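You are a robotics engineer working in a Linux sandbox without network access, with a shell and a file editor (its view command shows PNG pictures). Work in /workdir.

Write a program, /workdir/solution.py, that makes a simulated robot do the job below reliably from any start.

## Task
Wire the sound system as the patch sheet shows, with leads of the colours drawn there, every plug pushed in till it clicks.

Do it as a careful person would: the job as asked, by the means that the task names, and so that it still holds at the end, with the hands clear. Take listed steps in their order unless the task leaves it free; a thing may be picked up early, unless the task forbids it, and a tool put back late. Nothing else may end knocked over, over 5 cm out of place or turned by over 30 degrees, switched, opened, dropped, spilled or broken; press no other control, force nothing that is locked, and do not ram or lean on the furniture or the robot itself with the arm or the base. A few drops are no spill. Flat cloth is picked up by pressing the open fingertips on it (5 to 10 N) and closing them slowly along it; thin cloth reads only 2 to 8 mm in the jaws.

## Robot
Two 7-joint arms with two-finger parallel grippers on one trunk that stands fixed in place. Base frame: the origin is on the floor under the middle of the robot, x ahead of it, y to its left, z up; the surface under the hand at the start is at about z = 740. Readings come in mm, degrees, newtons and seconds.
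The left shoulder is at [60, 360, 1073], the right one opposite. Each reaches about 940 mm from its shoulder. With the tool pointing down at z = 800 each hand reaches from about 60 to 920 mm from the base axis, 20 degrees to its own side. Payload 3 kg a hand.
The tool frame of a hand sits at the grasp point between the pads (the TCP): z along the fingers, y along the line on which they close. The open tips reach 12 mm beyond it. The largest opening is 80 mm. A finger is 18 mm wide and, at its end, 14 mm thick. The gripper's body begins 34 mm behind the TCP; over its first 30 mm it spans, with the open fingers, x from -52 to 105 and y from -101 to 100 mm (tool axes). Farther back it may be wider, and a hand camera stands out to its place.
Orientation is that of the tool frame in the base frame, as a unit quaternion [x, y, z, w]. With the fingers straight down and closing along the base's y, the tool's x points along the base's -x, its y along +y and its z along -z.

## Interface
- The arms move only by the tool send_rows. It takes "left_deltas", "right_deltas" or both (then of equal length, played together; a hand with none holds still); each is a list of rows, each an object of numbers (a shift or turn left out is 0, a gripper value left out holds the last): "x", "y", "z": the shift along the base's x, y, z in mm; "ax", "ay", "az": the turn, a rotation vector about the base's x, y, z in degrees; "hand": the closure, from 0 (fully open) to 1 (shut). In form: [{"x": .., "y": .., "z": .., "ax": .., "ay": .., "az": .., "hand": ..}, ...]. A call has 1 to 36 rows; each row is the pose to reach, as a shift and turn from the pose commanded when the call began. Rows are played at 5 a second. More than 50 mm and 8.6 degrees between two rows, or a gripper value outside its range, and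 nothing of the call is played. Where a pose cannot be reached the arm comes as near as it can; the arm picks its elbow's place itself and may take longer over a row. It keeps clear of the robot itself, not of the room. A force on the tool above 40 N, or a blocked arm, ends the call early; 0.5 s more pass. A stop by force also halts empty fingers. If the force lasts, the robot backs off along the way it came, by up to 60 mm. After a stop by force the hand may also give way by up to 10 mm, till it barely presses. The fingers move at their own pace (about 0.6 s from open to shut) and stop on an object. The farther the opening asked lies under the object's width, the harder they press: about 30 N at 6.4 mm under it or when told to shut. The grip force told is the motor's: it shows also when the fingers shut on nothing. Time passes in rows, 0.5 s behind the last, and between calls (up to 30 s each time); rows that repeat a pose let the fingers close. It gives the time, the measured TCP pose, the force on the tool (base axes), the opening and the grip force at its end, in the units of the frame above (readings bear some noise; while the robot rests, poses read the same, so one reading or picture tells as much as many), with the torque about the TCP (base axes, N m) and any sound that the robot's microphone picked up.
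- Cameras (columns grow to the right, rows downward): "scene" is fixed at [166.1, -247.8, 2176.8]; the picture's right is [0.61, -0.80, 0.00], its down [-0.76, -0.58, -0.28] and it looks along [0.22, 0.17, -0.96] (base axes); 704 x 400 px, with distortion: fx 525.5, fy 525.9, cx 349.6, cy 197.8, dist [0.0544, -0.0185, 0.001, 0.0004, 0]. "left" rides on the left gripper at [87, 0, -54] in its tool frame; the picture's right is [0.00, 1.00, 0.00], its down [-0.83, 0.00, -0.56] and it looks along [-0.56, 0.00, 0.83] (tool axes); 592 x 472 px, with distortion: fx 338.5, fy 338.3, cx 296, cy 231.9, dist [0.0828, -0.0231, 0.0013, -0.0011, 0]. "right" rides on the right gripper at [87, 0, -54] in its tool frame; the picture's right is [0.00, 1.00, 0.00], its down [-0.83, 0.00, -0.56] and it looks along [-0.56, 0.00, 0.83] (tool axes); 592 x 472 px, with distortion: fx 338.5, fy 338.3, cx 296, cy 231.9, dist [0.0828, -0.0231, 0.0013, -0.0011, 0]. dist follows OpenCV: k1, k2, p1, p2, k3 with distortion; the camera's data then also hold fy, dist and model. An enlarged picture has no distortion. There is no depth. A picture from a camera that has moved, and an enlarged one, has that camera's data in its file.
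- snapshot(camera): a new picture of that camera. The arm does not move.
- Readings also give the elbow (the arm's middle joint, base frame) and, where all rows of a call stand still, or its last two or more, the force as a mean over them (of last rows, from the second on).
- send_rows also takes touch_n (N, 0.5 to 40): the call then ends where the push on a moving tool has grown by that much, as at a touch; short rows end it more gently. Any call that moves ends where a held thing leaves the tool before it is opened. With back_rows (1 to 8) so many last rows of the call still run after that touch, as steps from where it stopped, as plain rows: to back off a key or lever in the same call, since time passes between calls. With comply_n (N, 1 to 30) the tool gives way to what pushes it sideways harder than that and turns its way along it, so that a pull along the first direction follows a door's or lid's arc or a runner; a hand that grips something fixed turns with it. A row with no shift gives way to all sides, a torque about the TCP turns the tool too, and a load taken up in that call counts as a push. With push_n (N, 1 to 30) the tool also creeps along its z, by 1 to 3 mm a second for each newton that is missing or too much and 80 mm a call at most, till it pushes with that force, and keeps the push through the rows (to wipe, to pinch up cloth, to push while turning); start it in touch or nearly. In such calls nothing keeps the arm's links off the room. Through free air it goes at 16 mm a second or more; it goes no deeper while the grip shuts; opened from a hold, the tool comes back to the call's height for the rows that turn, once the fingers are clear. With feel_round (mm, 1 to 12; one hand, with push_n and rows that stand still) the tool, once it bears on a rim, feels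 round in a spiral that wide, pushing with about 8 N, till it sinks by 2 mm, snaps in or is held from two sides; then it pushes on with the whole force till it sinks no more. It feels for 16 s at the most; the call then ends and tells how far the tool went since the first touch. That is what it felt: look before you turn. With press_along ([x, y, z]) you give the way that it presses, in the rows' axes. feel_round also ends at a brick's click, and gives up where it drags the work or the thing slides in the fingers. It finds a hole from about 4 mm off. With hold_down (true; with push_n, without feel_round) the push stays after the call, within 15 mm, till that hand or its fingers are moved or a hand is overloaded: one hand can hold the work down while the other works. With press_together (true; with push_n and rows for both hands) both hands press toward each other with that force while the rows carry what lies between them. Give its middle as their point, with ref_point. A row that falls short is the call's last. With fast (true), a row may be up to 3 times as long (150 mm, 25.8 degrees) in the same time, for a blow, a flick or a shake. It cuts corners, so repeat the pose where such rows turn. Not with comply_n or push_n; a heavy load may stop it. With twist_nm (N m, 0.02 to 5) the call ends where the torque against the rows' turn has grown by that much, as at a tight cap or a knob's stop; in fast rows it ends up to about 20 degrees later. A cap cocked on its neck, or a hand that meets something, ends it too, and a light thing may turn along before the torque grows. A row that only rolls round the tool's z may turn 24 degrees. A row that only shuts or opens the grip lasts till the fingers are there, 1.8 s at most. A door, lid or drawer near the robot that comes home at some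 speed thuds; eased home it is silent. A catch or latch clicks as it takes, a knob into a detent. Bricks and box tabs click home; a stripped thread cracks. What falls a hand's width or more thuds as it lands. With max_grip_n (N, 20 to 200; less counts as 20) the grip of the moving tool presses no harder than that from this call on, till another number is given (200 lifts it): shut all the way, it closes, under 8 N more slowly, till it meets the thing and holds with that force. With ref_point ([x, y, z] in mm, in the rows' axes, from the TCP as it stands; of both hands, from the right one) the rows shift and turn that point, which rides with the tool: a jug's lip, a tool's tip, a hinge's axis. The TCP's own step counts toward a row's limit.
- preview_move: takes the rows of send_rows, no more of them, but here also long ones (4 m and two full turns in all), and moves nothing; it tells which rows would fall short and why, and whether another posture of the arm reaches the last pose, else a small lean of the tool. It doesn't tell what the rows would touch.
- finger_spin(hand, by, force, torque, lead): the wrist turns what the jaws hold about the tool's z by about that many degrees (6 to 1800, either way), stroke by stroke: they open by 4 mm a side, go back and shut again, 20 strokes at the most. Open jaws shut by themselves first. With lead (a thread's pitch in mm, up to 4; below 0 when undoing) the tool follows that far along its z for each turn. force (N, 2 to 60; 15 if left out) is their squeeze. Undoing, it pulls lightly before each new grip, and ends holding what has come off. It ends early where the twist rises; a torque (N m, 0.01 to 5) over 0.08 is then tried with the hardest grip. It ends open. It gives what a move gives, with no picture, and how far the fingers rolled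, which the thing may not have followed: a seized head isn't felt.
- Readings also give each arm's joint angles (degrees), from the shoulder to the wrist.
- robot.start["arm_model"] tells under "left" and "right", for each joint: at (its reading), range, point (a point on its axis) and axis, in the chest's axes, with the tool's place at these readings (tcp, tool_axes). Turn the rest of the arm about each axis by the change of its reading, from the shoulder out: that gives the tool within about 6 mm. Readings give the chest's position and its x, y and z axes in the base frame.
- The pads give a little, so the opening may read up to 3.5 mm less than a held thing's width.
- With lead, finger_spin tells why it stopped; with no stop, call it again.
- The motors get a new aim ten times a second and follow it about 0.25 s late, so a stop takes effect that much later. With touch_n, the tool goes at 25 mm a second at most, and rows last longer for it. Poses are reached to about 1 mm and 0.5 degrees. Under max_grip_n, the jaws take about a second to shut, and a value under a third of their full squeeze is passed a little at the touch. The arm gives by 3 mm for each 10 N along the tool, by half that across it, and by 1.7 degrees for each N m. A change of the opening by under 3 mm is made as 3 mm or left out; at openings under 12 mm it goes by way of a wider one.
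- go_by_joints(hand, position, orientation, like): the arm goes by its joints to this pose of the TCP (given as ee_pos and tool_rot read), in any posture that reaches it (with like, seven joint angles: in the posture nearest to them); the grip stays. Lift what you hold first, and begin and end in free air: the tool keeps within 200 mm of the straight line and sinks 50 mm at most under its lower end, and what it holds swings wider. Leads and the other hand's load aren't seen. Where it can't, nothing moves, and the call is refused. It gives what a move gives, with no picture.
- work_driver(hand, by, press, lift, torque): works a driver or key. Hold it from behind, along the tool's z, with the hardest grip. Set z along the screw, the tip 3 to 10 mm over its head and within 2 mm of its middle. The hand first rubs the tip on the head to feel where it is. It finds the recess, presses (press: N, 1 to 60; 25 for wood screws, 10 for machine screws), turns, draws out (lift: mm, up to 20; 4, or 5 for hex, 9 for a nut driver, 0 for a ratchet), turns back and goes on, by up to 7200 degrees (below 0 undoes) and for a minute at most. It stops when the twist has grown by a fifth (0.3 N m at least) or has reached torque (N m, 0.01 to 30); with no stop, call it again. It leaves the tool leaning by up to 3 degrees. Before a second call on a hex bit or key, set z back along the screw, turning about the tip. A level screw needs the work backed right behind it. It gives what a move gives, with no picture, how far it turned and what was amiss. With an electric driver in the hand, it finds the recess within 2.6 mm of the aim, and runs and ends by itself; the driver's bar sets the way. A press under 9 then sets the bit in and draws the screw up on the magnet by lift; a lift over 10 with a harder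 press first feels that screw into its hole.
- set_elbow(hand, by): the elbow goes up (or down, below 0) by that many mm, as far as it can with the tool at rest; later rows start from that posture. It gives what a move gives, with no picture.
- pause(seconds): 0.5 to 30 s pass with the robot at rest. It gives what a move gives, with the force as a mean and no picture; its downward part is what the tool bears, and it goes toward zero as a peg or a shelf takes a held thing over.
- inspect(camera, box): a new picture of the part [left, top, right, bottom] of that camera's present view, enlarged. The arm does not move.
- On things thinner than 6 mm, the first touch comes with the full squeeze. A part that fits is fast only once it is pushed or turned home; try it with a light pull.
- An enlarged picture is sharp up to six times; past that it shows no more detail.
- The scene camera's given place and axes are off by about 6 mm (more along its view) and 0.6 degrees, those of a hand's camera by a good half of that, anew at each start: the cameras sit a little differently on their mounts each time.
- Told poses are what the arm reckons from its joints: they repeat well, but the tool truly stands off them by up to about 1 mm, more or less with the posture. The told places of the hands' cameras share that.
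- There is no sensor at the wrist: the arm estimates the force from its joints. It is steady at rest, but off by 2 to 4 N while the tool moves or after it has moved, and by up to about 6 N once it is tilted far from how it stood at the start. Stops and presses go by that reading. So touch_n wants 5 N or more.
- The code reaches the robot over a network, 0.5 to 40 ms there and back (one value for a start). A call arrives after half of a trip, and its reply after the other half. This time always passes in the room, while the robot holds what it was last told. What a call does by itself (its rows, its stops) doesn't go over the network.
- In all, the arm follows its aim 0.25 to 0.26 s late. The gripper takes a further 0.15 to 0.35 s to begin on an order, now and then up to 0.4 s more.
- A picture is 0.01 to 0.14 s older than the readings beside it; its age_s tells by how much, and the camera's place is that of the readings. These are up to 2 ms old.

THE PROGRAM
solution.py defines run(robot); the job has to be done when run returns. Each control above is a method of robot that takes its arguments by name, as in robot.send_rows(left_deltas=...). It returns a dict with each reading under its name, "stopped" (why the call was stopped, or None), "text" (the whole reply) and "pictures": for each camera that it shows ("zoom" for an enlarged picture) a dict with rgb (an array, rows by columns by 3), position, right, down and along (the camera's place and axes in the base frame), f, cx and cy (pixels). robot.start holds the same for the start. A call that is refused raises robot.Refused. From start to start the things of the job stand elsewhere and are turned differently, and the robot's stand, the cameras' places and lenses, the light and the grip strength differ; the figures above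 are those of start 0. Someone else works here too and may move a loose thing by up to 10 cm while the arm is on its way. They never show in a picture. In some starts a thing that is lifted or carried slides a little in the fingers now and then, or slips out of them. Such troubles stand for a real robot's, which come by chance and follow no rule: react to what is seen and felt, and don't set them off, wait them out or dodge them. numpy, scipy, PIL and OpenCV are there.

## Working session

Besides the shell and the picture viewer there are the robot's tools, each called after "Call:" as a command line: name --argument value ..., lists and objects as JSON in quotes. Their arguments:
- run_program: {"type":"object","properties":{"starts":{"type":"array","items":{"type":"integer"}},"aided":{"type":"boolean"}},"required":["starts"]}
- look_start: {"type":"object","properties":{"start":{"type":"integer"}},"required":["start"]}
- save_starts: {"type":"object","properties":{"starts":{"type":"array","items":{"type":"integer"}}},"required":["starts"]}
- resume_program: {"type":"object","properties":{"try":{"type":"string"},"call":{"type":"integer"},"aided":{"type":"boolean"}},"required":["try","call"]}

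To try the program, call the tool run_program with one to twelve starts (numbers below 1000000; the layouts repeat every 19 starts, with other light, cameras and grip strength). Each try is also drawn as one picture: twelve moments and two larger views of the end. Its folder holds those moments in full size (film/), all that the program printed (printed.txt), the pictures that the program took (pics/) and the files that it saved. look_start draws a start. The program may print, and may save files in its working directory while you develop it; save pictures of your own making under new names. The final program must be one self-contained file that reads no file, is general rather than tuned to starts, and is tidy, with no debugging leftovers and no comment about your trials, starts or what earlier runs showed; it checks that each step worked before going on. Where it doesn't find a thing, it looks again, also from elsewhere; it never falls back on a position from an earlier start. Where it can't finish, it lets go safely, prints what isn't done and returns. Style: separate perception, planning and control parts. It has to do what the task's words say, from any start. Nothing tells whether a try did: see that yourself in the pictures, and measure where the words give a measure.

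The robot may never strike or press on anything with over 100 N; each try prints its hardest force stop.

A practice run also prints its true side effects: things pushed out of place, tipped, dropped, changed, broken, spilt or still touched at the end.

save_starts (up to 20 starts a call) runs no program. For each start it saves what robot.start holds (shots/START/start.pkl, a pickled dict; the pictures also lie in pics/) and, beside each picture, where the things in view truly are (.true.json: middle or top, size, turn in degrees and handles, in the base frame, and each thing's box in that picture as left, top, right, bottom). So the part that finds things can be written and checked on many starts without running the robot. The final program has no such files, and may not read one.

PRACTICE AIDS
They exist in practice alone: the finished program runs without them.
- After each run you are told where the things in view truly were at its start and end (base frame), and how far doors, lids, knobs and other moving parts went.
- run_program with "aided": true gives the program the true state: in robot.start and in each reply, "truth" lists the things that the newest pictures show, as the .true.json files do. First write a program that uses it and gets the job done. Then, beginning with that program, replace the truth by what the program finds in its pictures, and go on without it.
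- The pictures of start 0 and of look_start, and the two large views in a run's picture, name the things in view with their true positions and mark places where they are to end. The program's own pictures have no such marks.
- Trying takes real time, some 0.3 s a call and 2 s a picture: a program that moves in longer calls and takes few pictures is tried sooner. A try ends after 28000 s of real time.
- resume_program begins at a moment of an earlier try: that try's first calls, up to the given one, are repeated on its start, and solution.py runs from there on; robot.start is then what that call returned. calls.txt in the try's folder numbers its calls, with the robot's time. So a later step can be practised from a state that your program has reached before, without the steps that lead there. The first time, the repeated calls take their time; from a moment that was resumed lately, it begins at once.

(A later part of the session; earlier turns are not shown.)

Call:
run_program --starts '[211,212,213,214,215,216,217,218,219,220,221,222]' --aided false

```text
start 211: the program ran to its end; ended at 699 s after 326 calls; force stops 0; side effects: none; picture: runs/041_start211/film.png
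truly, at the start (base frame, mm): jack lead middle [429.0, 434.0, 745.0]; jack plug middle [572.0, 467.0, 748.0], turned -89.0 degrees; jack plug middle [562.0, 404.0, 748.0], turned -87.0 degrees; jack lead middle [472.0, 353.0, 745.0]; jack plug middle [611.0, 357.0, 748.0], turned -104.0 degrees; jack plug middle [603.0, 289.0, 748.0], turned -101.0 degrees; jack lead middle [467.0, 227.0, 743.0]; jack plug middle [608.0, 204.0, 748.0], turned -113.0 degrees; jack plug middle [581.0, 141.0, 748.0], turned -113.0 degrees; jack lead middle [471.0, 58.0, 743.0]; jack plug middle [610.0, 29.0, 748.0], turned -116.0 degrees; jack plug middle [581.0, -33.0, 748.0], turned -116.0 degrees; jack lead middle [422.0, -118.0, 743.0]; jack plug middle [561.0, -82.0, 748.0], turned -89.0 degrees; jack plug middle [561.0, -150.0, 748.0], turned -89.0 degrees; jack lead middle [438.0, -303.0, 743.0]
truly, at the end (base frame, mm): jack lead middle [548.0, 332.0, 768.0]; jack plug middle [684.0, 400.0, 786.0], turned -90.0 degrees; jack plug middle [684.0, 278.0, 786.0], turned -90.0 degrees; jack lead middle [559.0, 272.0, 767.0]; jack plug middle [684.0, 355.0, 786.0], turned -90.0 degrees; jack plug middle [684.0, 233.0, 786.0], turned -90.0 degrees; jack lead middle [557.0, 44.0, 764.0]; jack plug middle [684.0, 143.0, 786.0], turned -90.0 degrees; jack plug middle [684.0, -69.0, 786.0], turned -90.0 degrees; jack lead middle [559.0, 70.0, 764.0]; jack plug middle [684.0, 188.0, 786.0], turned -90.0 degrees; jack plug middle [684.0, -24.0, 786.0], turned -90.0 degrees; jack lead middle [585.0, -71.0, 772.0]; jack plug middle [684.0, 98.0, 786.0], turned -90.0 degrees; jack plug middle [684.0, -240.0, 786.0], turned -90.0 degrees; jack lead middle [584.0, -116.0, 773.0]
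All leads are wired.

start 212: the program ran to its end; ended at 860 s after 409 calls; force stops 1, the hardest at 40 N; side effects: none; picture: runs/041_start212/film.png
truly, at the start (base frame, mm): jack lead middle [383.0, 365.0, 743.0]; jack plug middle [522.0, 392.0, 748.0], turned -93.0 degrees; jack plug middle [519.0, 324.0, 748.0], turned -93.0 degrees; jack lead middle [351.0, 130.0, 744.0]; jack plug middle [455.0, 226.0, 748.0], turned -61.0 degrees; jack plug middle [489.0, 167.0, 748.0], turned -61.0 degrees; jack lead middle [336.0, 86.0, 744.0]; jack plug middle [476.0, 117.0, 748.0], turned -87.0 degrees; jack plug middle [472.0, 49.0, 748.0], turned -92.0 degrees; jack lead middle [303.0, -105.0, 743.0]; jack plug middle [422.0, -27.0, 748.0], turned -70.0 degrees; jack plug middle [445.0, -91.0, 748.0], turned -70.0 degrees; jack lead middle [385.0, -191.0, 743.0]; jack plug middle [524.0, -161.0, 748.0], turned -92.0 degrees; jack plug middle [522.0, -229.0, 748.0], turned -92.0 degrees; jack lead middle [373.0, -309.0, 743.0]
truly, at the end (base frame, mm): jack lead middle [449.0, 238.0, 764.0]; jack plug middle [584.0, 300.0, 786.0], turned -90.0 degrees; jack plug middle [584.0, 178.0, 786.0], turned -90.0 degrees; jack lead middle [457.0, 161.0, 766.0]; jack plug middle [584.0, 255.0, 786.0], turned -90.0 degrees; jack plug middle [584.0, 133.0, 786.0], turned -90.0 degrees; jack lead middle [462.0, 3.0, 763.0]; jack plug middle [584.0, 88.0, 786.0], turned -90.0 degrees; jack plug middle [584.0, -125.0, 786.0], turned -90.0 degrees; jack lead middle [472.0, -68.0, 774.0]; jack plug middle [584.0, -170.0, 786.0], turned -91.0 degrees; jack plug middle [584.0, 43.0, 786.0], turned -90.0 degrees; jack lead middle [486.0, -172.0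, 770.0]; jack plug middle [584.0, -2.0, 786.0], turned -90.0 degrees; jack plug middle [584.0, -343.0, 786.0], turned -91.0 degrees; jack lead middle [515.0, -206.0, 785.0]
All leads are wired.

start 213: the program ran to its end; ended at 785 s after 358 calls; force stops 0; side effects: none; picture: runs/041_start213/film.png
truly, at the start (base frame, mm): jack lead middle [389.0, 439.0, 743.0]; jack plug middle [531.0, 428.0, 748.0], turned -108.0 degrees; jack plug middle [510.0, 363.0, 748.0], turned -108.0 degrees; jack lead middle [358.0, 330.0, 743.0]; jack plug middle [491.0, 279.0, 748.0], turned -125.0 degrees; jack plug middle [452.0, 223.0, 748.0], turned -125.0 degrees; jack lead middle [337.0, 137.0, 745.0]; jack plug middle [477.0, 134.0, 748.0], turned -104.0 degrees; jack plug middle [465.0, 71.0, 748.0], turned -107.0 degrees; jack lead middle [396.0, 46.0, 743.0]; jack plug middle [529.0, -2.0, 748.0], turned -124.0 degrees; jack plug middle [494.0, -59.0, 748.0], turned -125.0 degrees; jack lead middle [339.0, -202.0, 745.0]; jack plug middle [452.0, -131.0, 748.0], turned -76.0 degrees; jack plug middle [492.0, -206.0, 748.0], turned -82.0 degrees; jack lead middle [315.0, -233.0, 744.0]
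truly, at the end (base frame, mm): jack lead middle [449.0, 287.0, 766.0]; jack plug middle [584.0, 350.0, 787.0], turned -90.0 degrees; jack plug middle [584.0, 228.0, 786.0], turned -90.0 degrees; jack lead middle [449.0, 246.0, 764.0]; jack plug middle [584.0, 305.0, 786.0], turned -90.0 degrees; jack plug middle [584.0, 183.0, 786.0], turned -90.0 degrees; jack lead middle [458.0, 29.0, 763.0]; jack plug middle [584.0, 138.0, 786.0], turned -90.0 degrees; jack plug middle [584.0, -75.0, 786.0], turned -90.0 degrees; jack lead middle [457.0, -9.0, 763.0]; jack plug middle [584.0, 93.0, 786.0], turned -90.0 degrees; jack plug middle [584.0, -120.0, 786.0], turned -90.0 degrees; jack lead middle [486.0, -126.0, 772.0]; jack plug middle [584.0, 47.0, 786.0], turned -89.0 degrees; jack plug middle [583.0, -290.0, 786.0], turned -90.0 degrees; jack lead middle [487.0, -160.0, 775.0]
All leads are wired.

start 214: the program ran to its end; ended at 756 s after 352 calls; force stops 0; side effects: none; picture: runs/041_start214/film.png
truly, at the start (base frame, mm): jack lead middle [391.0, 347.0, 743.0]; jack plug middle [508.0, 427.0, 748.0], turned -69.0 degrees; jack plug middle [532.0, 364.0, 748.0], turned -69.0 degrees; jack lead middle [439.0, 210.0, 743.0]; jack plug middle [552.0, 298.0, 748.0], turned -66.0 degrees; jack plug middle [578.0, 236.0, 748.0], turned -65.0 degrees; jack lead middle [414.0, 60.0, 747.0]; jack plug middle [532.0, 137.0, 748.0], turned 131.0 degrees; jack plug middle [539.0, 82.0, 750.0], turned 89.0 degrees; jack lead middle [433.0, -5.0, 743.0]; jack plug middle [570.0, 33.0, 748.0], turned -86.0 degrees; jack plug middle [573.0, -35.0, 748.0], turned -93.0 degrees; jack lead middle [364.0, -131.0, 743.0]; jack plug middle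 [495.0, -86.0, 748.0], turned -85.0 degrees; jack plug middle [508.0, -157.0, 748.0], turned -89.0 degrees; jack lead middle [345.0, -244.0, 743.0]
truly, at the end (base frame, mm): jack lead middle [500.0, 306.0, 766.0]; jack plug middle [634.0, 359.0, 786.0], turned -90.0 degrees; jack plug middle [634.0, 233.0, 786.0], turned -90.0 degrees; jack lead middle [501.0, 324.0, 764.0]; jack plug middle [634.0, 404.0, 786.0], turned -90.0 degrees; jack plug middle [634.0, 277.0, 786.0], turned -90.0 degrees; jack lead middle [509.0, 48.0, 769.0]; jack plug middle [634.0, -69.0, 786.0], turned 89.0 degrees; jack plug middle [634.0, 142.0, 786.0], turned 90.0 degrees; jack lead middle [507.0, 71.0, 767.0]; jack plug middle [634.0, 187.0, 786.0], turned -90.0 degrees; jack plug middle [634.0, -24.0, 786.0], turned -90.0 degrees; jack lead middle [535.0, -117.0, 786.0]; jack plug middle [628.0, -294.0, 786.0], turned -97.0 degrees; jack plug middle [634.0, 52.0, 786.0], turned -90.0 degrees; jack lead middle [546.0, -74.0, 774.0]
All leads are wired.

start 215: the program ran to its end; ended at 799 s after 373 calls; force stops 0; side effects: none; picture: runs/041_start215/film.png
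truly, at the start (base frame, mm): jack lead middle [284.0, 192.0, 743.0]; jack plug middle [424.0, 217.0, 748.0], turned -94.0 degrees; jack plug middle [420.0, 149.0, 748.0], turned -94.0 degrees; jack lead middle [393.0, 94.0, 743.0]; jack plug middle [530.0, 135.0, 748.0], turned -84.0 degrees; jack plug middle [533.0, 74.0, 748.0], turned -85.0 degrees; jack lead middle [365.0, 30.0, 745.0]; jack plug middle [511.0, 7.0, 748.0], turned -105.0 degrees; jack plug middle [477.0, -44.0, 748.0], turned -108.0 degrees; jack lead middle [329.0, -99.0, 743.0]; jack plug middle [472.0, -102.0, 748.0], turned -105.0 degrees; jack plug middle [454.0, -167.0, 748.0], turned -105.0 degrees; jack lead middle [332.0, -258.0, 743.0]; jack plug middle [474.0, -243.0, 748.0], turned -98.0 degrees; jack plug middle [464.0, -310.0, 748.0], turned -98.0 degrees; jack lead middle [362.0, -379.0, 743.0]
truly, at the end (base frame, mm): jack lead middle [449.0, 146.0, 766.0]; jack plug middle [584.0, 211.0, 787.0], turned -90.0 degrees; jack plug middle [584.0, 82.0, 786.0], turned -90.0 degrees; jack lead middle [449.0, 191.0, 764.0]; jack plug middle [584.0, 256.0, 786.0], turned -90.0 degrees; jack plug middle [584.0, 127.0, 786.0], turned -90.0 degrees; jack lead middle [457.0, -103.0, 765.0]; jack plug middle [584.0, -8.0, 786.0], turned -90.0 degrees; jack plug middle [584.0, -220.0, 786.0], turned -90.0 degrees; jack lead middle [458.0, -81.0, 764.0]; jack plug middle [584.0, 37.0, 786.0], turned -90.0 degrees; jack plug middle [584.0, -175.0, 786.0], turned -90.0 degrees; jack lead middle [484.0, -222.0, 774.0]; jack plug middle [584.0, -53.0, 786.0], turned -90.0 degrees; jack plug middle [583.0, -390.0, 787.0], turned -90.0 degrees; jack lead middle [484.0, -266.0, 771.0]
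All leads are wired.

start 216: the program ran to its end; ended at 754 s after 340 calls; force stops 0; side effects: none; picture: runs/041_start216/film.png
truly, at the start (base frame, mm): jack lead middle [327.0, 318.0, 743.0]; jack plug middle [469.0, 306.0, 748.0], turned -109.0 degrees; jack plug middle [447.0, 241.0, 748.0], turned -109.0 degrees; jack lead middle [348.0, 88.0, 745.0]; jack plug middle [468.0, 170.0, 748.0], turned -66.0 degrees; jack plug middle [484.0, 113.0, 748.0], turned -67.0 degrees; jack lead middle [375.0, 18.0, 745.0]; jack plug middle [514.0, 52.0, 748.0], turned -86.0 degrees; jack plug middle [513.0, -4.0, 748.0], turned -88.0 degrees; jack lead middle [377.0, -118.0, 743.0]; jack plug middle [517.0, -91.0, 748.0], turned -93.0 degrees; jack plug middle [514.0, -159.0, 748.0], turned -93.0 degrees; jack lead middle [304.0, -318.0, 743.0]; jack plug middle [418.0, -232.0, 748.0], turned -67.0 degrees; jack plug middle [445.0, -294.0, 748.0], turned -67.0 degrees; jack lead middle [339.0, -418.0, 743.0]
truly, at the end (base frame, mm): jack lead middle [449.0, 190.0, 765.0]; jack plug middle [584.0, 250.0, 786.0], turned -90.0 degrees; jack plug middle [584.0, 128.0, 786.0], turned -90.0 degrees; jack lead middle [449.0, 139.0, 764.0]; jack plug middle [584.0, 205.0, 786.0], turned -90.0 degrees; jack plug middle [584.0, 83.0, 786.0], turned -90.0 degrees; jack lead middle [457.0, -113.0, 763.0]; jack plug middle [584.0, -8.0, 786.0], turned -90.0 degrees; jack plug middle [584.0, -219.0, 786.0], turned -90.0 degrees; jack lead middle [463.0, -83.0, 765.0]; jack plug middle [584.0, 37.0, 786.0], turned -90.0 degrees; jack plug middle [584.0, -174.0, 786.0], turned -90.0 degrees; jack lead middle [511.0, -222.0, 785.0]; jack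 plug middle [583.0, -390.0, 786.0], turned -91.0 degrees; jack plug middle [584.0, -53.0, 786.0], turned -89.0 degrees; jack lead middle [485.0, -267.0, 772.0]
All leads are wired.

start 217: the program ran to its end; ended at 682 s after 331 calls; force stops 0; side effects: none; picture: runs/041_start217/film.png
truly, at the start (base frame, mm): jack lead middle [319.0, 366.0, 743.0]; jack plug middle [452.0, 315.0, 748.0], turned -125.0 degrees; jack plug middle [413.0, 259.0, 748.0], turned -125.0 degrees; jack lead middle [356.0, 156.0, 743.0]; jack plug middle [494.0, 189.0, 748.0], turned -90.0 degrees; jack plug middle [494.0, 121.0, 748.0], turned -90.0 degrees; jack lead middle [381.0, 43.0, 743.0]; jack plug middle [522.0, 64.0, 748.0], turned -95.0 degrees; jack plug middle [516.0, -4.0, 748.0], turned -95.0 degrees; jack lead middle [376.0, -80.0, 743.0]; jack plug middle [518.0, -72.0, 748.0], turned -101.0 degrees; jack plug middle [505.0, -139.0, 748.0], turned -101.0 degrees; jack lead middle [336.0, -179.0, 743.0]; jack plug middle [476.0, -202.0, 748.0], turned -113.0 degrees; jack plug middle [450.0, -264.0, 748.0], turned -113.0 degrees; jack lead middle [344.0, -406.0, 743.0]
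truly, at the end (base frame, mm): jack lead middle [446.0, 234.0, 765.0]; jack plug middle [578.0, 306.0, 786.0], turned -85.0 degrees; jack plug middle [584.0, 178.0, 786.0], turned -90.0 degrees; jack lead middle [448.0, 192.0, 764.0]; jack plug middle [582.0, 262.0, 786.0], turned -85.0 degrees; jack plug middle [584.0, 133.0, 786.0], turned -90.0 degrees; jack lead middle [457.0, -52.0, 765.0]; jack plug middle [584.0, 43.0, 786.0], turned -90.0 degrees; jack plug middle [584.0, -170.0, 786.0], turned -90.0 degrees; jack lead middle [458.0, -30.0, 764.0]; jack plug middle [584.0, 87.0, 786.0], turned -90.0 degrees; jack plug middle [584.0, -125.0, 786.0], turned -90.0 degrees; jack lead middle [484.0, -171.0, 774.0]; jack plug middle [584.0, -3.0, 786.0], turned -90.0 degrees; jack plug middle [584.0, -340.0, 787.0], turned -90.0 degrees; jack lead middle [484.0, -216.0, 772.0]
All leads are wired.

start 218: the program ran to its end; ended at 746 s after 358 calls; force stops 0; side effects: none; picture: runs/041_start218/film.png
truly, at the start (base frame, mm): jack lead middle [483.0, 349.0, 743.0]; jack plug middle [622.0, 384.0, 748.0], turned -89.0 degrees; jack plug middle [622.0, 316.0, 748.0], turned -89.0 degrees; jack lead middle [478.0, 151.0, 743.0]; jack plug middle [604.0, 216.0, 748.0], turned -77.0 degrees; jack plug middle [621.0, 149.0, 748.0], turned -78.0 degrees; jack lead middle [458.0, 94.0, 746.0]; jack plug middle [605.0, 89.0, 748.0], turned -99.0 degrees; jack plug middle [578.0, 30.0, 748.0], turned -103.0 degrees; jack lead middle [462.0, -29.0, 743.0]; jack plug middle [604.0, -38.0, 748.0], turned -107.0 degrees; jack plug middle [584.0, -103.0, 748.0], turned -107.0 degrees; jack lead middle [455.0, -268.0, 745.0]; jack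 plug middle [593.0, -212.0, 748.0], turned -79.0 degrees; jack plug middle [589.0, -279.0, 748.0], turned -79.0 degrees; jack lead middle [441.0, -348.0, 745.0]
truly, at the end (base frame, mm): jack lead middle [547.0, 240.0, 765.0]; jack plug middle [684.0, 308.0, 787.0], turned -90.0 degrees; jack plug middle [680.0, 174.0, 786.0], turned -89.0 degrees; jack lead middle [548.0, 196.0, 764.0]; jack plug middle [684.0, 263.0, 787.0], turned -90.0 degrees; jack plug middle [680.0, 129.0, 786.0], turned -89.0 degrees; jack lead middle [554.0, -19.0, 764.0]; jack plug middle [681.0, 84.0, 786.0], turned -89.0 degrees; jack plug middle [684.0, -124.0, 786.0], turned -91.0 degrees; jack lead middle [555.0, -66.0, 763.0]; jack plug middle [682.0, 39.0, 786.0], turned -89.0 degrees; jack plug middle [684.0, -169.0, 786.0], turned -90.0 degrees; jack lead middle [585.0, -187.0, 775.0]; jack plug middle [682.0, -6.0, 786.0], turned -88.0 degrees; jack plug middle [683.0, -340.0, 786.0], turned -90.0 degrees; jack lead middle [582.0, -217.0, 772.0]
All leads are wired.

start 219: the program ran to its end; ended at 752 s after 349 calls; force stops 0; side effects: none; picture: runs/041_start219/film.png
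truly, at the start (base frame, mm): jack lead middle [292.0, 436.0, 743.0]; jack plug middle [424.0, 491.0, 748.0], turned -81.0 degrees; jack plug middle [434.0, 424.0, 748.0], turned -81.0 degrees; jack lead middle [344.0, 298.0, 743.0]; jack plug middle [478.0, 351.0, 748.0], turned -82.0 degrees; jack plug middle [484.0, 287.0, 748.0], turned -81.0 degrees; jack lead middle [364.0, 211.0, 743.0]; jack plug middle [502.0, 240.0, 748.0], turned -91.0 degrees; jack plug middle [503.0, 176.0, 748.0], turned -92.0 degrees; jack lead middle [355.0, 104.0, 743.0]; jack plug middle [495.0, 76.0, 748.0], turned -115.0 degrees; jack plug middle [466.0, 15.0, 748.0], turned -115.0 degrees; jack lead middle [359.0, -69.0, 745.0]; jack plug middle [506.0, -49.0, 748.0], turned -95.0 degrees; jack plug middle [488.0, -114.0, 748.0], turned -94.0 degrees; jack lead middle [320.0, -147.0, 745.0]
truly, at the end (base frame, mm): jack lead middle [449.0, 358.0, 766.0]; jack plug middle [583.0, 415.0, 786.0], turned -88.0 degrees; jack plug middle [584.0, 283.0, 786.0], turned -90.0 degrees; jack lead middle [451.0, 375.0, 764.0]; jack plug middle [581.0, 460.0, 786.0], turned -88.0 degrees; jack plug middle [584.0, 327.0, 786.0], turned -90.0 degrees; jack lead middle [457.0, 97.0, 764.0]; jack plug middle [584.0, 193.0, 786.0], turned -90.0 degrees; jack plug middle [584.0, -19.0, 786.0], turned -91.0 degrees; jack lead middle [458.0, 119.0, 764.0]; jack plug middle [584.0, 237.0, 786.0], turned -90.0 degrees; jack plug middle [584.0, 26.0, 786.0], turned -90.0 degrees; jack lead middle [487.0, -25.0, 771.0]; jack plug middle [584.0, 147.0, 786.0], turned -90.0 degrees; jack plug middle [584.0, -190.0, 786.0], turned -90.0 degrees; jack lead middle [486.0, -61.0, 773.0]
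All leads are wired.

start 220: the program ran to its end; ended at 753 s after 347 calls; force stops 0; side effects: none; picture: runs/041_start220/film.png
truly, at the start (base frame, mm): jack lead middle [495.0, 441.0, 743.0]; jack plug middle [627.0, 387.0, 748.0], turned -126.0 degrees; jack plug middle [588.0, 332.0, 748.0], turned -126.0 degrees; jack lead middle [442.0, 204.0, 743.0]; jack plug middle [578.0, 247.0, 748.0], turned -86.0 degrees; jack plug middle [582.0, 179.0, 748.0], turned -86.0 degrees; jack lead middle [489.0, 108.0, 743.0]; jack plug middle [632.0, 108.0, 748.0], turned -104.0 degrees; jack plug middle [615.0, 42.0, 748.0], turned -104.0 degrees; jack lead middle [489.0, -88.0, 743.0]; jack plug middle [614.0, -19.0, 748.0], turned -75.0 degrees; jack plug middle [632.0, -85.0, 748.0], turned -75.0 degrees; jack lead middle [454.0, -328.0, 743.0]; jack plug middle [544.0, -217.0, 748.0], turned -53.0 degrees; jack plug middle [585.0, -271.0, 748.0], turned -53.0 degrees; jack lead middle [486.0, -451.0, 743.0]
truly, at the end (base frame, mm): jack lead middle [549.0, 237.0, 765.0]; jack plug middle [684.0, 300.0, 786.0], turned -90.0 degrees; jack plug middle [684.0, 178.0, 786.0], turned -90.0 degrees; jack lead middle [549.0, 195.0, 764.0]; jack plug middle [684.0, 255.0, 786.0], turned -90.0 degrees; jack plug middle [684.0, 133.0, 786.0], turned -90.0 degrees; jack lead middle [558.0, -53.0, 765.0]; jack plug middle [684.0, 43.0, 786.0], turned -90.0 degrees; jack plug middle [684.0, -169.0, 786.0], turned -91.0 degrees; jack lead middle [559.0, -32.0, 762.0]; jack plug middle [684.0, 88.0, 786.0], turned -90.0 degrees; jack plug middle [684.0, -124.0, 786.0], turned -90.0 degrees; jack lead middle [587.0, -174.0, 774.0];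 jack plug middle [684.0, -2.0, 786.0], turned -90.0 degrees; jack plug middle [681.0, -348.0, 786.0], turned -90.0 degrees; jack lead middle [586.0, -219.0, 775.0]
All leads are wired.

start 221: the program ran to its end; ended at 846 s after 405 calls; force stops 0; side effects: none; picture: runs/041_start221/film.png
truly, at the start (base frame, mm): jack lead middle [383.0, 409.0, 743.0]; jack plug middle [525.0, 407.0, 748.0], turned -105.0 degrees; jack plug middle [508.0, 341.0, 748.0], turned -105.0 degrees; jack lead middle [337.0, 174.0, 743.0]; jack plug middle [478.0, 195.0, 748.0], turned -95.0 degrees; jack plug middle [472.0, 128.0, 748.0], turned -95.0 degrees; jack lead middle [348.0, 40.0, 743.0]; jack plug middle [487.0, 68.0, 748.0], turned -93.0 degrees; jack plug middle [484.0, 0.0, 748.0], turned -93.0 degrees; jack lead middle [346.0, -139.0, 743.0]; jack plug middle [474.0, -77.0, 748.0], turned -78.0 degrees; jack plug middle [488.0, -144.0, 748.0], turned -78.0 degrees; jack lead middle [363.0, -307.0, 743.0]; jack plug middle [466.0, -208.0, 748.0], turned -59.0 degrees; jack plug middle [500.0, -268.0, 748.0], turned -60.0 degrees; jack lead middle [308.0, -384.0, 745.0]
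truly, at the end (base frame, mm): jack lead middle [451.0, 230.0, 765.0]; jack plug middle [584.0, 300.0, 786.0], turned -90.0 degrees; jack plug middle [584.0, 178.0, 786.0], turned -90.0 degrees; jack lead middle [449.0, 193.0, 764.0]; jack plug middle [584.0, 255.0, 786.0], turned -90.0 degrees; jack plug middle [584.0, 133.0, 786.0], turned -90.0 degrees; jack lead middle [457.0, -18.0, 763.0]; jack plug middle [584.0, 88.0, 786.0], turned -90.0 degrees; jack plug middle [584.0, -125.0, 786.0], turned -90.0 degrees; jack lead middle [456.0, -64.0, 764.0]; jack plug middle [584.0, 43.0, 786.0], turned -90.0 degrees; jack plug middle [584.0, -170.0, 786.0], turned -90.0 degrees; jack lead middle [484.0, -171.0, 773.0]; jack plug middle [584.0, -2.0, 786.0], turned -90.0 degrees; jack plug middle [584.0, -340.0, 786.0], turned -90.0 degrees; jack lead middle [488.0, -218.0, 782.0]
All leads are wired.

start 222: the program ran to its end; ended at 793 s after 363 calls; force stops 0; side effects: none; picture: runs/041_start222/film.png
truly, at the start (base frame, mm): jack lead middle [477.0, 345.0, 743.0]; jack plug middle [617.0, 371.0, 748.0], turned -93.0 degrees; jack plug middle [613.0, 303.0, 748.0], turned -93.0 degrees; jack lead middle [440.0, 169.0, 743.0]; jack plug middle [571.0, 224.0, 748.0], turned -81.0 degrees; jack plug middle [582.0, 157.0, 748.0], turned -81.0 degrees; jack lead middle [444.0, -29.0, 745.0]; jack plug middle [548.0, 69.0, 748.0], turned -60.0 degrees; jack plug middle [582.0, 8.0, 748.0], turned -62.0 degrees; jack lead middle [427.0, -23.0, 746.0]; jack plug middle [571.0, -68.0, 748.0], turned -119.0 degrees; jack plug middle [520.0, -120.0, 748.0], turned -121.0 degrees; jack lead middle [455.0, -232.0, 743.0]; jack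 plug middle [587.0, -178.0, 748.0], turned -82.0 degrees; jack plug middle [598.0, -245.0, 748.0], turned -82.0 degrees; jack lead middle [359.0, -248.0, 744.0]
truly, at the end (base frame, mm): jack lead middle [549.0, 238.0, 765.0]; jack plug middle [684.0, 300.0, 787.0], turned -90.0 degrees; jack plug middle [684.0, 177.0, 786.0], turned -90.0 degrees; jack lead middle [549.0, 193.0, 764.0]; jack plug middle [684.0, 255.0, 786.0], turned -90.0 degrees; jack plug middle [684.0, 132.0, 786.0], turned -90.0 degrees; jack lead middle [558.0, -67.0, 761.0]; jack plug middle [684.0, 42.0, 786.0], turned -89.0 degrees; jack plug middle [684.0, -169.0, 786.0], turned -90.0 degrees; jack lead middle [611.0, -1.0, 774.0]; jack plug middle [684.0, 87.0, 787.0], turned -90.0 degrees; jack plug middle [684.0, -124.0, 786.0], turned -91.0 degrees; jack lead middle [586.0, -220.0, 773.0]; jack plug middle [684.0, -48.0, 787.0], turned -90.0 degrees; jack plug middle [678.0, -393.0, 786.0], turned -87.0 degrees; jack lead middle [584.0, -175.0, 776.0]
All leads are wired.
```

View /workdir/runs/041_start214/film.png

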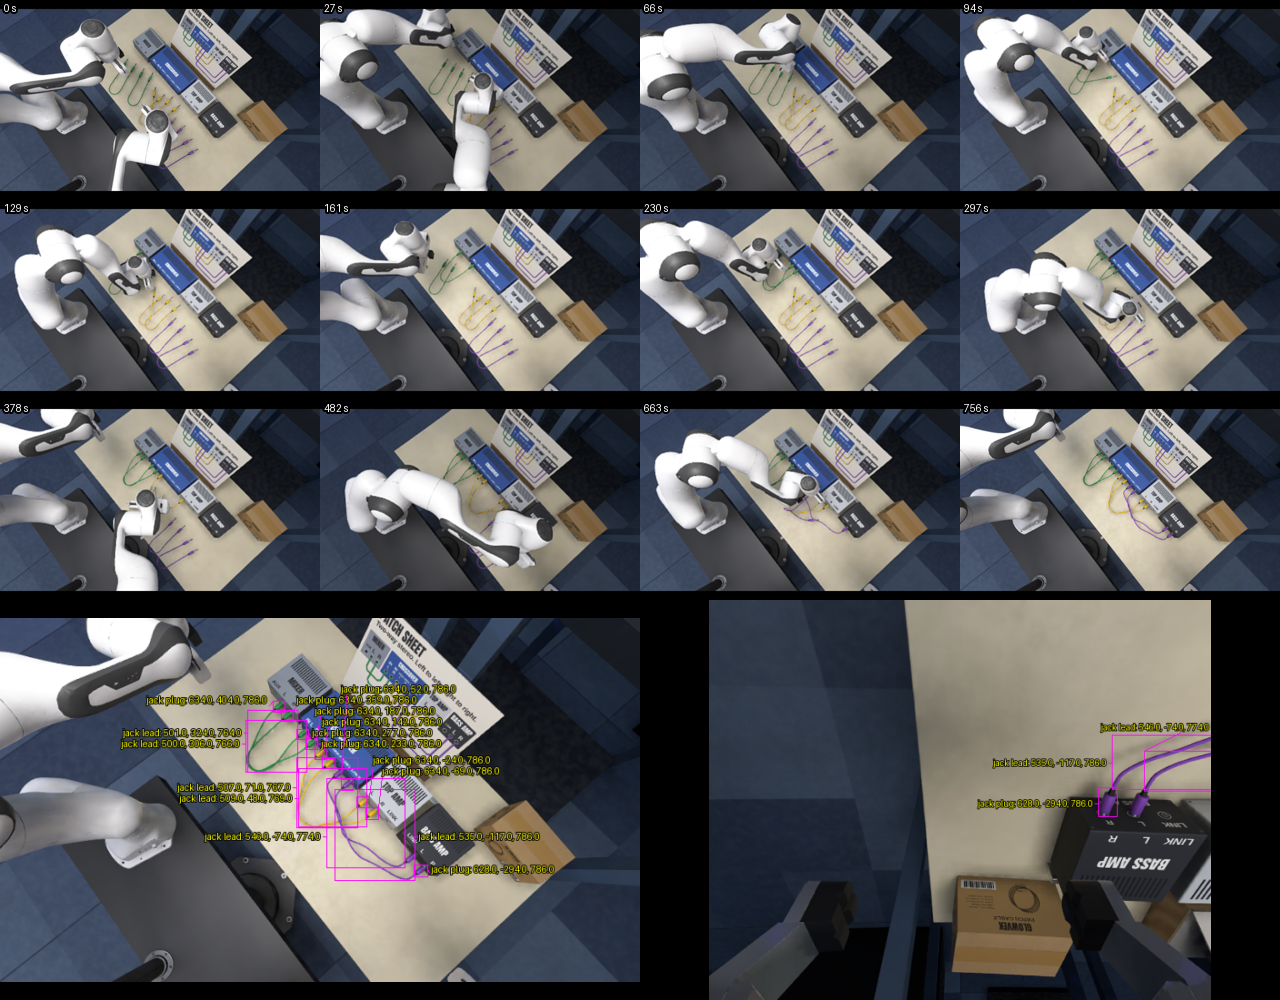

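View /workdir/runs/041_start222/film.png

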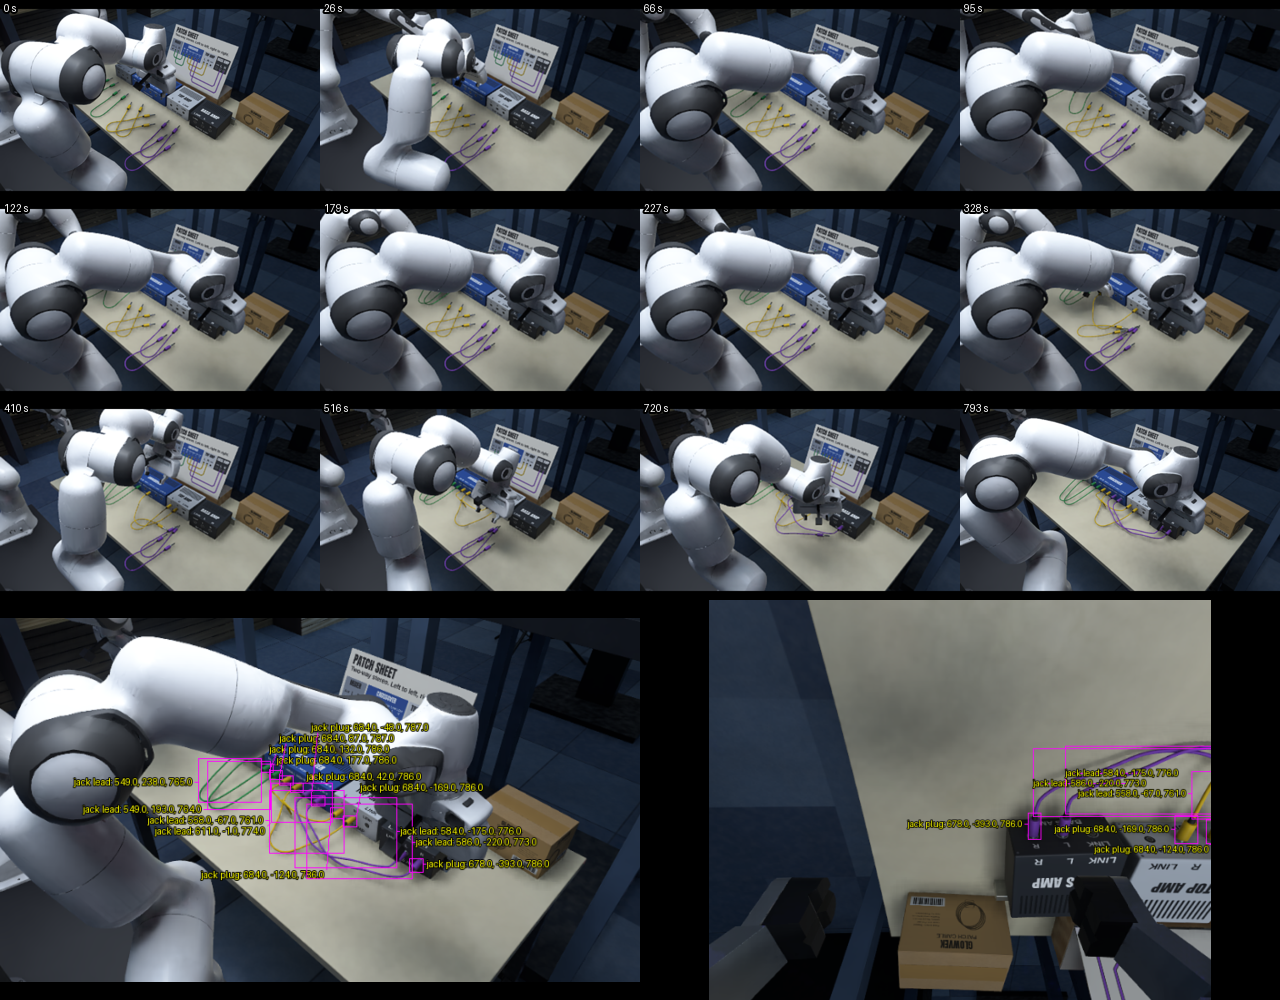

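```bash
cd /workdir && for r in runs/041_*; do echo $r $(grep -c snap $r/calls.txt) $(grep -c thud $r/calls.txt) $(grep -c pop $r/calls.txt); done; head -5 runs/041_start212/calls.txt; grep -n -i "force" runs/041_start212/calls.txt | head; ls runs/041_start212
```

```text
runs/041_start211 96 0 0
runs/041_start212 119 0 0
runs/041_start213 107 0 0
runs/041_start214 104 0 0
runs/041_start215 109 0 0
runs/041_start216 99 0 0
runs/041_start217 96 0 0
runs/041_start218 104 0 0
runs/041_start219 102 0 0
runs/041_start220 99 0 0
runs/041_start221 112 0 0
runs/041_start222 103 0 0
1 1.4 s send_rows
2 1.4 s snapshot
3 1.4 s snapshot
4 2.4 s send_rows
5 5.0 s send_rows
calls.txt
film
film.png
pics
printed.txt
solution.py
```

```bash
cd /workdir && cat src/a_base.py && cat src/dbg.py && cat t_exp.py
```

```text
"""Wires the sound system as its patch sheet shows.

Perception reads the sheet and finds the sockets, the plugs and the cords with the hand cameras.
Planning picks the next plug and a grasp that meets nothing else. Control picks the plug up, pushes
it in till it clicks and checks each step. Lengths are in mm and angles in degrees, in the base
frame unless said otherwise.
"""
import contextlib
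import itertools
from dataclasses import dataclass, field, replace

import cv2
import numpy as np
from scipy import ndimage, optimize
from scipy.spatial import cKDTree
from scipy.spatial.transform import Rotation

HANDS = ("left", "right")
UP = np.array([0.0, 0.0, 1.0])
TABLE_Z = 740.0
CAMERA_IN_TOOL = np.array([87.0, 0.0, -54.0])
CAMERA_LEAN = 34.0            # between the hand camera's line of sight and the fingers
FINGER_DEPTH = 100.0          # how far the fingertips are before that camera
FULL_OPENING = 80.0

UNIT_HEIGHT = 87.0
SOCKET_HEIGHT = 46.0
SOCKET_PITCH = 45.0
UNIT_MARGIN = 34.0            # from a unit's outer socket to its side

BARREL_RADIUS = 8.0
BARREL_HALF = 15.0            # places on a plug are counted from the barrel's middle, toward the tip
SHOULDER_AT = 19.0
TIP_AT = 49.0
BOOT_END_AT = -25.0
PIN_RADIUS = 3.2
CORD_RADIUS = 2.5
CORD_LENGTH = 418.0
LYING_HEIGHT = 6.5            # at which plugs and cords on the table are mapped


# ----------------------------------------------------------------------------------------------
# Geometry
# ----------------------------------------------------------------------------------------------

def unit(vector):
    vector = np.asarray(vector, float)
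    return vector / max(np.linalg.norm(vector), 1e-9)


def heading(yaw):
    """The level direction at this angle from the base's x."""
    return np.array([np.cos(np.radians(yaw)), np.sin(np.radians(yaw)), 0.0])


def yaw_of(vector):
    return float(np.degrees(np.arctan2(vector[1], vector[0])))


def wrap(angle):
    return (angle + 180.0) % 360.0 - 180.0


def grid(along, across):
    return np.stack(np.meshgrid(along, across), -1).reshape(-1, 2)


def local(points, origin, yaw):
    """Level points as (along, across) from a place and heading."""
    offsets = np.asarray(points)[..., :2] - origin[:2]
    return offsets @ heading(yaw)[:2], offsets @ heading(yaw + 90)[:2]


def path_length(path):
    return float(np.linalg.norm(np.diff(path, axis=0), axis=1).sum())


def resampled(path, spacing):
    lengths = np.r_[0, np.cumsum(np.linalg.norm(np.diff(path, axis=0), axis=1))]
    return np.stack([np.interp(np.arange(0, lengths[-1] + 1e-6, spacing), lengths, column) for column in path.T], -1)


def beside(path, offsets):
    """For each point of a path, the points that lie so far to its left."""
    normals = np.gradient(path, axis=0)
    normals[:, :2], normals[:, 2:] = normals[:, 1::-1] * [-1, 1], 0
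    return path[:, None] + offsets[:, None] * (normals / np.linalg.norm(normals + 1e-9, axis=1, keepdims=True))[:, None]


def turning(path):
    """By how much a path turns to the left in all."""
    steps = np.diff(path, axis=0)
    angles = np.unwrap(np.arctan2(steps[:, 1], steps[:, 0]))
    return float(np.degrees(angles[-1] - angles[0]))


def tool_rotation(yaw, tilt):
    """Fingers down and leaning by tilt toward the heading yaw, with the camera behind them."""
    return Rotation.from_euler("ZY", [yaw, 180.0 - tilt], degrees=True)


@dataclass
class Pose:
    position: np.ndarray
    rotation: Rotation

    def shifted(self, shift):
        return Pose(self.position + shift, self.rotation)

    def to_base(self, points):
        return self.position + self.rotation.apply(np.array(points, float))


def viewing_pose(target, yaw, tilt, distance):
    """The tool pose whose camera has the target in the middle of its picture."""
    rotation = tool_rotation(yaw, tilt)
    lean = np.radians(tilt + CAMERA_LEAN)
    sight = np.sin(lean) * heading(yaw) - np.cos(lean) * UP
    return Pose(target - distance * sight - rotation.apply(CAMERA_IN_TOOL), rotation)


@dataclass
class Row:
    """The line on the table along which the units' fronts stand."""
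    origin: np.ndarray
    yaw: float
    depth: float = np.inf     # of the table before it

    def point(self, left, before=0.0, up=0.0):
        return self.origin + left * heading(self.yaw + 90) - before * heading(self.yaw) + up * UP

    def left(self, points):
        return (np.asarray(points)[..., :2] - self.origin[:2]) @ heading(self.yaw + 90)[:2]

    def before(self, points):
        return (self.origin[:2] - np.asarray(points)[..., :2]) @ heading(self.yaw)[:2]


@dataclass
class Unit:
    """A box with a level row of sockets in its front, counted from the left."""
    middle: np.ndarray        # of the row of sockets
    yaw: float                # the way into them
    count: int
    pitch: float

    def socket(self, index):
        return self.middle + ((self.count - 1) / 2 - index) * self.pitch * heading(self.yaw + 90)

    def front(self):
        return Row(np.r_[self.middle[:2], TABLE_Z], self.yaw)

    def half_width(self):
        return (self.count - 1) / 2 * self.pitch + UNIT_MARGIN


# ----------------------------------------------------------------------------------------------
# Perception: cameras
# ----------------------------------------------------------------------------------------------

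class View:
    """A picture with its camera model; mount corrects the camera's told place (shift, turn)."""

    def __init__(self, picture, mount=None):
        self.picture = picture
        self.rgb = np.ascontiguousarray(picture["rgb"], dtype=np.uint8)
        u, _, vt = np.linalg.svd(np.array([picture[k] for k in ("right", "down", "along")], float))
        self.told_axes = u @ vt
        self.told_position = np.array(picture["position"], float)
        self.matrix = np.array([[picture["f"], 0, picture["cx"]],
                                [0, picture.get("fy", picture["f"]), picture["cy"]], [0, 0, 1.0]])
        self.distortion = np.array(picture.get("dist", np.zeros(5)), float)
        self.set_mount(np.zeros(6) if mount is None else mount)

    def set_mount(self, mount):
        self.position = self.told_position + mount[:3] @ self.told_axes
        self.axes = Rotation.from_rotvec(mount[3:], degrees=True).as_matrix() @ self.told_axes

    def project(self, points):
        """Pixels of the points; those far out of sight get a place outside the picture."""
        local = (np.asarray(points, float) - self.position) @ self.axes.T
        depth = np.maximum(local[..., 2], 1e-3)
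        x, y = (np.clip(local[..., k] / depth, -1.3, 1.3) for k in (0, 1))
        k1, k2, p1, p2, k3 = self.distortion
        r2 = x * x + y * y
        gain = 1 + r2 * (k1 + r2 * (k2 + r2 * k3))
        bent = (x * gain + 2 * p1 * x * y + p2 * (r2 + 2 * x * x),
                y * gain + 2 * p2 * x * y + p1 * (r2 + 2 * y * y))
        return np.stack([self.matrix[k, k] * bent[k] + self.matrix[k, 2] for k in (0, 1)], -1)

    def rays(self, pixels):
        flat = cv2.undistortPoints(np.array(pixels, float).reshape(-1, 1, 2), self.matrix, self.distortion)
        return np.c_[flat[:, 0], np.ones(len(flat))] @ self.axes

    def on_plane(self, pixels, point, normal):
        rays = self.rays(pixels)
        return self.position + rays * (((point - self.position) @ normal) / (rays @ normal))[:, None]

    def at_height(self, points, z):
        """Slides points along their lines of sight to the height z."""
        rays = np.asarray(points, float) - self.position
        return self.position + rays * ((z - self.position[2]) / rays[..., 2])[..., None]

    def flatten(self, corner, down, across, shape):
        """The picture as it lies on a plane, and which of its cells the camera sees."""
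        rows, columns = np.indices(shape)
        points = corner + rows[..., None] * down + columns[..., None] * across
        pixels = self.project(points).astype(np.float32)
        image = cv2.remap(self.rgb, pixels[..., 0], pixels[..., 1], cv2.INTER_LINEAR)
        height, width = self.rgb.shape[:2]
        seen = ((pixels >= 1) & (pixels <= [width - 2, height - 2])).all(-1)
        return image, seen & ~self.behind_fingers(points)

    def behind_fingers(self, points):
        """Whether the wide open fingers may hide the points."""
        local = (points - self.position) @ self.told_axes.T
        shift = (self.position - self.told_position) @ self.told_axes.T
        x, y = ((local[..., k] / local[..., 2] * (FINGER_DEPTH - shift[2]) + shift[k]) / FINGER_DEPTH for k in (0, 1))
        return (np.abs(x) > 0.31) & (y > 0.255 + np.maximum(0.0, 0.62 * (np.abs(x) - 0.62)))

    def box_around(self, points):
        pixels = self.project(points)
        height, width = self.rgb.shape[:2]
        low = np.clip(np.floor(pixels.min(0)), 0, [width - 20, height - 20])
        high = np.clip(np.ceil(pixels.max(0)), low + 20, [width, height])
        return [int(v) for v in (*low, *high)]


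def hsv(rgb):
    """Hue in degrees, saturation and value of a picture that runs from 0 to about 1."""
    return cv2.split(cv2.cvtColor(np.asarray(rgb, np.float32), cv2.COLOR_RGB2HSV))


def balanced(rgb, where):
    """The picture scaled so that the pale surface that fills most of where comes out white."""
    pixels = rgb[where].astype(np.float32)
    pixels = pixels[pixels.sum(1) >= np.percentile(pixels.sum(1), 55)] if len(pixels) else np.full((1, 3), 255.0)
    return rgb.astype(np.float32) / np.maximum(np.median(pixels, 0), 20).astype(np.float32)


def blue_mask(image):
    hue, saturation, value = hsv(cv2.GaussianBlur(image, (0, 0), 1.0))
    return (np.abs(wrap(hue - 224)) < 16) & (saturation > 0.52) & (value > 0.3)


def sample(image, rows, columns):
    """The picture's values between its pixels."""
    shape = np.shape(rows)
    places = [np.asarray(a, np.float32).reshape(-1, shape[-1]) for a in (columns, rows)]
    return cv2.remap(image, *places, cv2.INTER_LINEAR).reshape(shape + image.shape[2:])


import builtins, pickle, time
_LOG = open('log.txt', 'w') if __name__ != 'lib' else None
def print(*a, **k):
    if _LOG is None: return builtins.print(*a, **k)
    builtins.print(*a, **k, file=_LOG); _LOG.flush()
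    if a and isinstance(a[0], str) and a[0].startswith(('Not done', 'All leads', 'SUMMARY')): builtins.print(*a, **k)
np.set_printoptions(precision=2, suppress=True, linewidth=200)


class DBG:
    n = 0
    t0 = time.time()
    @staticmethod
    def move(arms, parts, options):
        st = arms.reading
        for h, part in parts.items():
            e = np.array(st[h + '_ee_pos']) - part[-1].position
            r = (Rotation.from_quat(st[h + '_tool_rot']) * part[-1].rotation.inv()).as_rotvec(degrees=True)
            ex = [l for l in st['text'].split('\n') if not l.startswith(('left_', 'right_', 'chest', 't:')) and 'joints allow' not in l]
            print(f"   t{st['t']} {h[0]} n{len(part)} {part[-1].position.round(1)} e{e.round(1)} r{r.round(1)} F{st[h+'_force']} w{st[h+'_gripper_width']} j{np.round(st[h+'_joint angles']).astype(int).tolist()}", {k: v for k, v in options.items() if k != 'press_along'} or '', [x[:130] for x in ex] or '')
    @staticmethod
    def save(name, obj):
        DBG.n += 1
        pickle.dump(obj, open(f'd{DBG.n:03d}_{name}.pkl', 'wb'))
        return DBG.n
    @staticmethod
    def state(job, view):
        return dict(picture=view.picture, mount=job.arms.mount[job.working], mounts=job.arms.mount, hand=job.working, plugged=dict(job.plugged), hues=job.sheet.hues,
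                    units=[(u.middle, u.yaw, u.count, u.pitch) for u in job.units], row=(job.row.origin, job.row.yaw, job.row.depth), tops=job.tops, t=job.arms.reading['t'],
                    truth=getattr(job.arms, 'truth', None), last_seen={c: [(p.position, p.yaw) for p in l] for c, l in job.last_seen.items()})
    @staticmethod
    def scan(job, view, colour, begun, ends, leads, certainty):
        ix = lambda p: ends.index(p) if p in ends else -1
        n = DBG.save('scan', dict(DBG.state(job, view), colour=colour, begun=begun, ends=[(p.position, p.yaw, p.score) for p in ends],
                              leads=[([ix(p) for p in l.plugs], l.path, l.cost) for l in leads]))
        print('SCAN', n, colour, begun, [(*p.position[:2].round().astype(int).tolist(), round(p.yaw), round(p.score, 2)) for p in ends],
              '->', [([ix(p) for p in l.plugs], round(float(l.cost), 1), round(path_length(l.path))) for l in leads], round(certainty, 1))
    @staticmethod
    def close(job, views, lead):
        p = lead.plugs[0]
        n = DBG.save('close', dict(DBG.state(job, views[-1]), pictures=[v.picture for v in views], colour=p.colour, plug=(p.position, p.yaw, p.score), path=lead.path, eye=(lead.view.picture, lead.view.position)))
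        T = [t for t in (job.arms.truth or []) if t['name'] == 'jack plug']
        print('CLOSE', n, [(t['centre'], t.get('yaw'), t.get('tilt')) for t in T if np.linalg.norm(t['centre'] - p.point(12)) < 25])
    @staticmethod
    def held(job, hand, grasp, label):
        view = job.arms.look(hand)
        pose = job.arms.pose(hand)
        n = DBG.save('held', dict(DBG.state(job, view), label=label, grasp=(grasp.position, grasp.yaw, grasp.tilt, grasp.opening, grasp.along), pose=(pose.position, pose.rotation.as_quat())))
        T = [t for t in (job.arms.truth or []) if t['name'] == 'jack plug']
        if T:
            u = job.units[label[0]]
            want = pose.position + (12 - grasp.along) * heading(u.yaw) - (grasp.position[2] - TABLE_Z - 8) * UP
            t = min(T, key=lambda t: np.linalg.norm(t['centre'] - want))
            print('HELD', n, (t['centre'] - want).round(1), {k: v for k, v in t.items() if k not in ('centre', 'name', 'box')})
    @staticmethod
    def end(job):
        for left in (120, -200):
            view = job.look_from(viewing_pose(job.row.point(left, 100), job.row.yaw, -20, 380))
            DBG.save('end', DBG.state(job, view))
    @staticmethod
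    def finish():
        L = open('log.txt').read()
        print('SUMMARY', {k: L.count(k) for k in ('STEP', 'SCAN', 'FETCH', 'MISSED', 'PUSH', 'snap', 'RESEAT', 'SNAG', 'TRACK', 'pop', 'thud')}, 'real', round(time.time() - DBG.t0))


_carry = Job.carry
def _faulty(self, hand, grasp, home, way):
    if not hasattr(self, "fault"):
        self.fault = np.random.default_rng(int(abs(self.arms.robot.start["left_ee_pos"][0]) * 10) + int(self.arms.robot.start["pictures"]["left"]["rgb"].sum() % 1000))
    r = self.fault.random()
    if r < 0.13:
        free = grasp.pose().shifted(grasp.gate + 4 * UP)
        if grasp.gate.any():
            self.arms.move(hand, grasp.pose().shifted(4 * UP), free, stride=5.0, touch_n=12.0)
        back = max(TIP_AT + 26 - self.row.before(free.position), 0.0)
        lifted = free.shifted((CARRY_Z - free.position[2]) * UP - back * way)
        above = home.shifted((CARRY_Z - home.position[2]) * UP - (PIN_LENGTH + 22) * way)
        steps = self.arms._steps(hand, [lifted, above], 15.0)
        k = self.fault.integers(2, len(steps))
        self.arms.move(hand, *steps[:k], touch_n=12.0)
        self.arms.move(hand, opening=24.0, rest=2)
        self.arms.move(hand, opening=0.0)
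        print("FAULT drop", k, len(steps), self.arms.pose(hand).position, self.arms.opening(hand))
        return False
    if r < 0.38:
        shift = self.fault.uniform(-6, 6) * way + self.fault.uniform(-2, 5) * UP
        pitch = self.fault.uniform(-9, 4)
        home.position = home.position + shift
        home.rotation = Rotation.from_rotvec(pitch * np.cross(UP, way), degrees=True) * home.rotation
        print("FAULT slide", shift.round(1), round(pitch, 1))
    return _carry(self, hand, grasp, home, way)
Job.carry = _faulty
```

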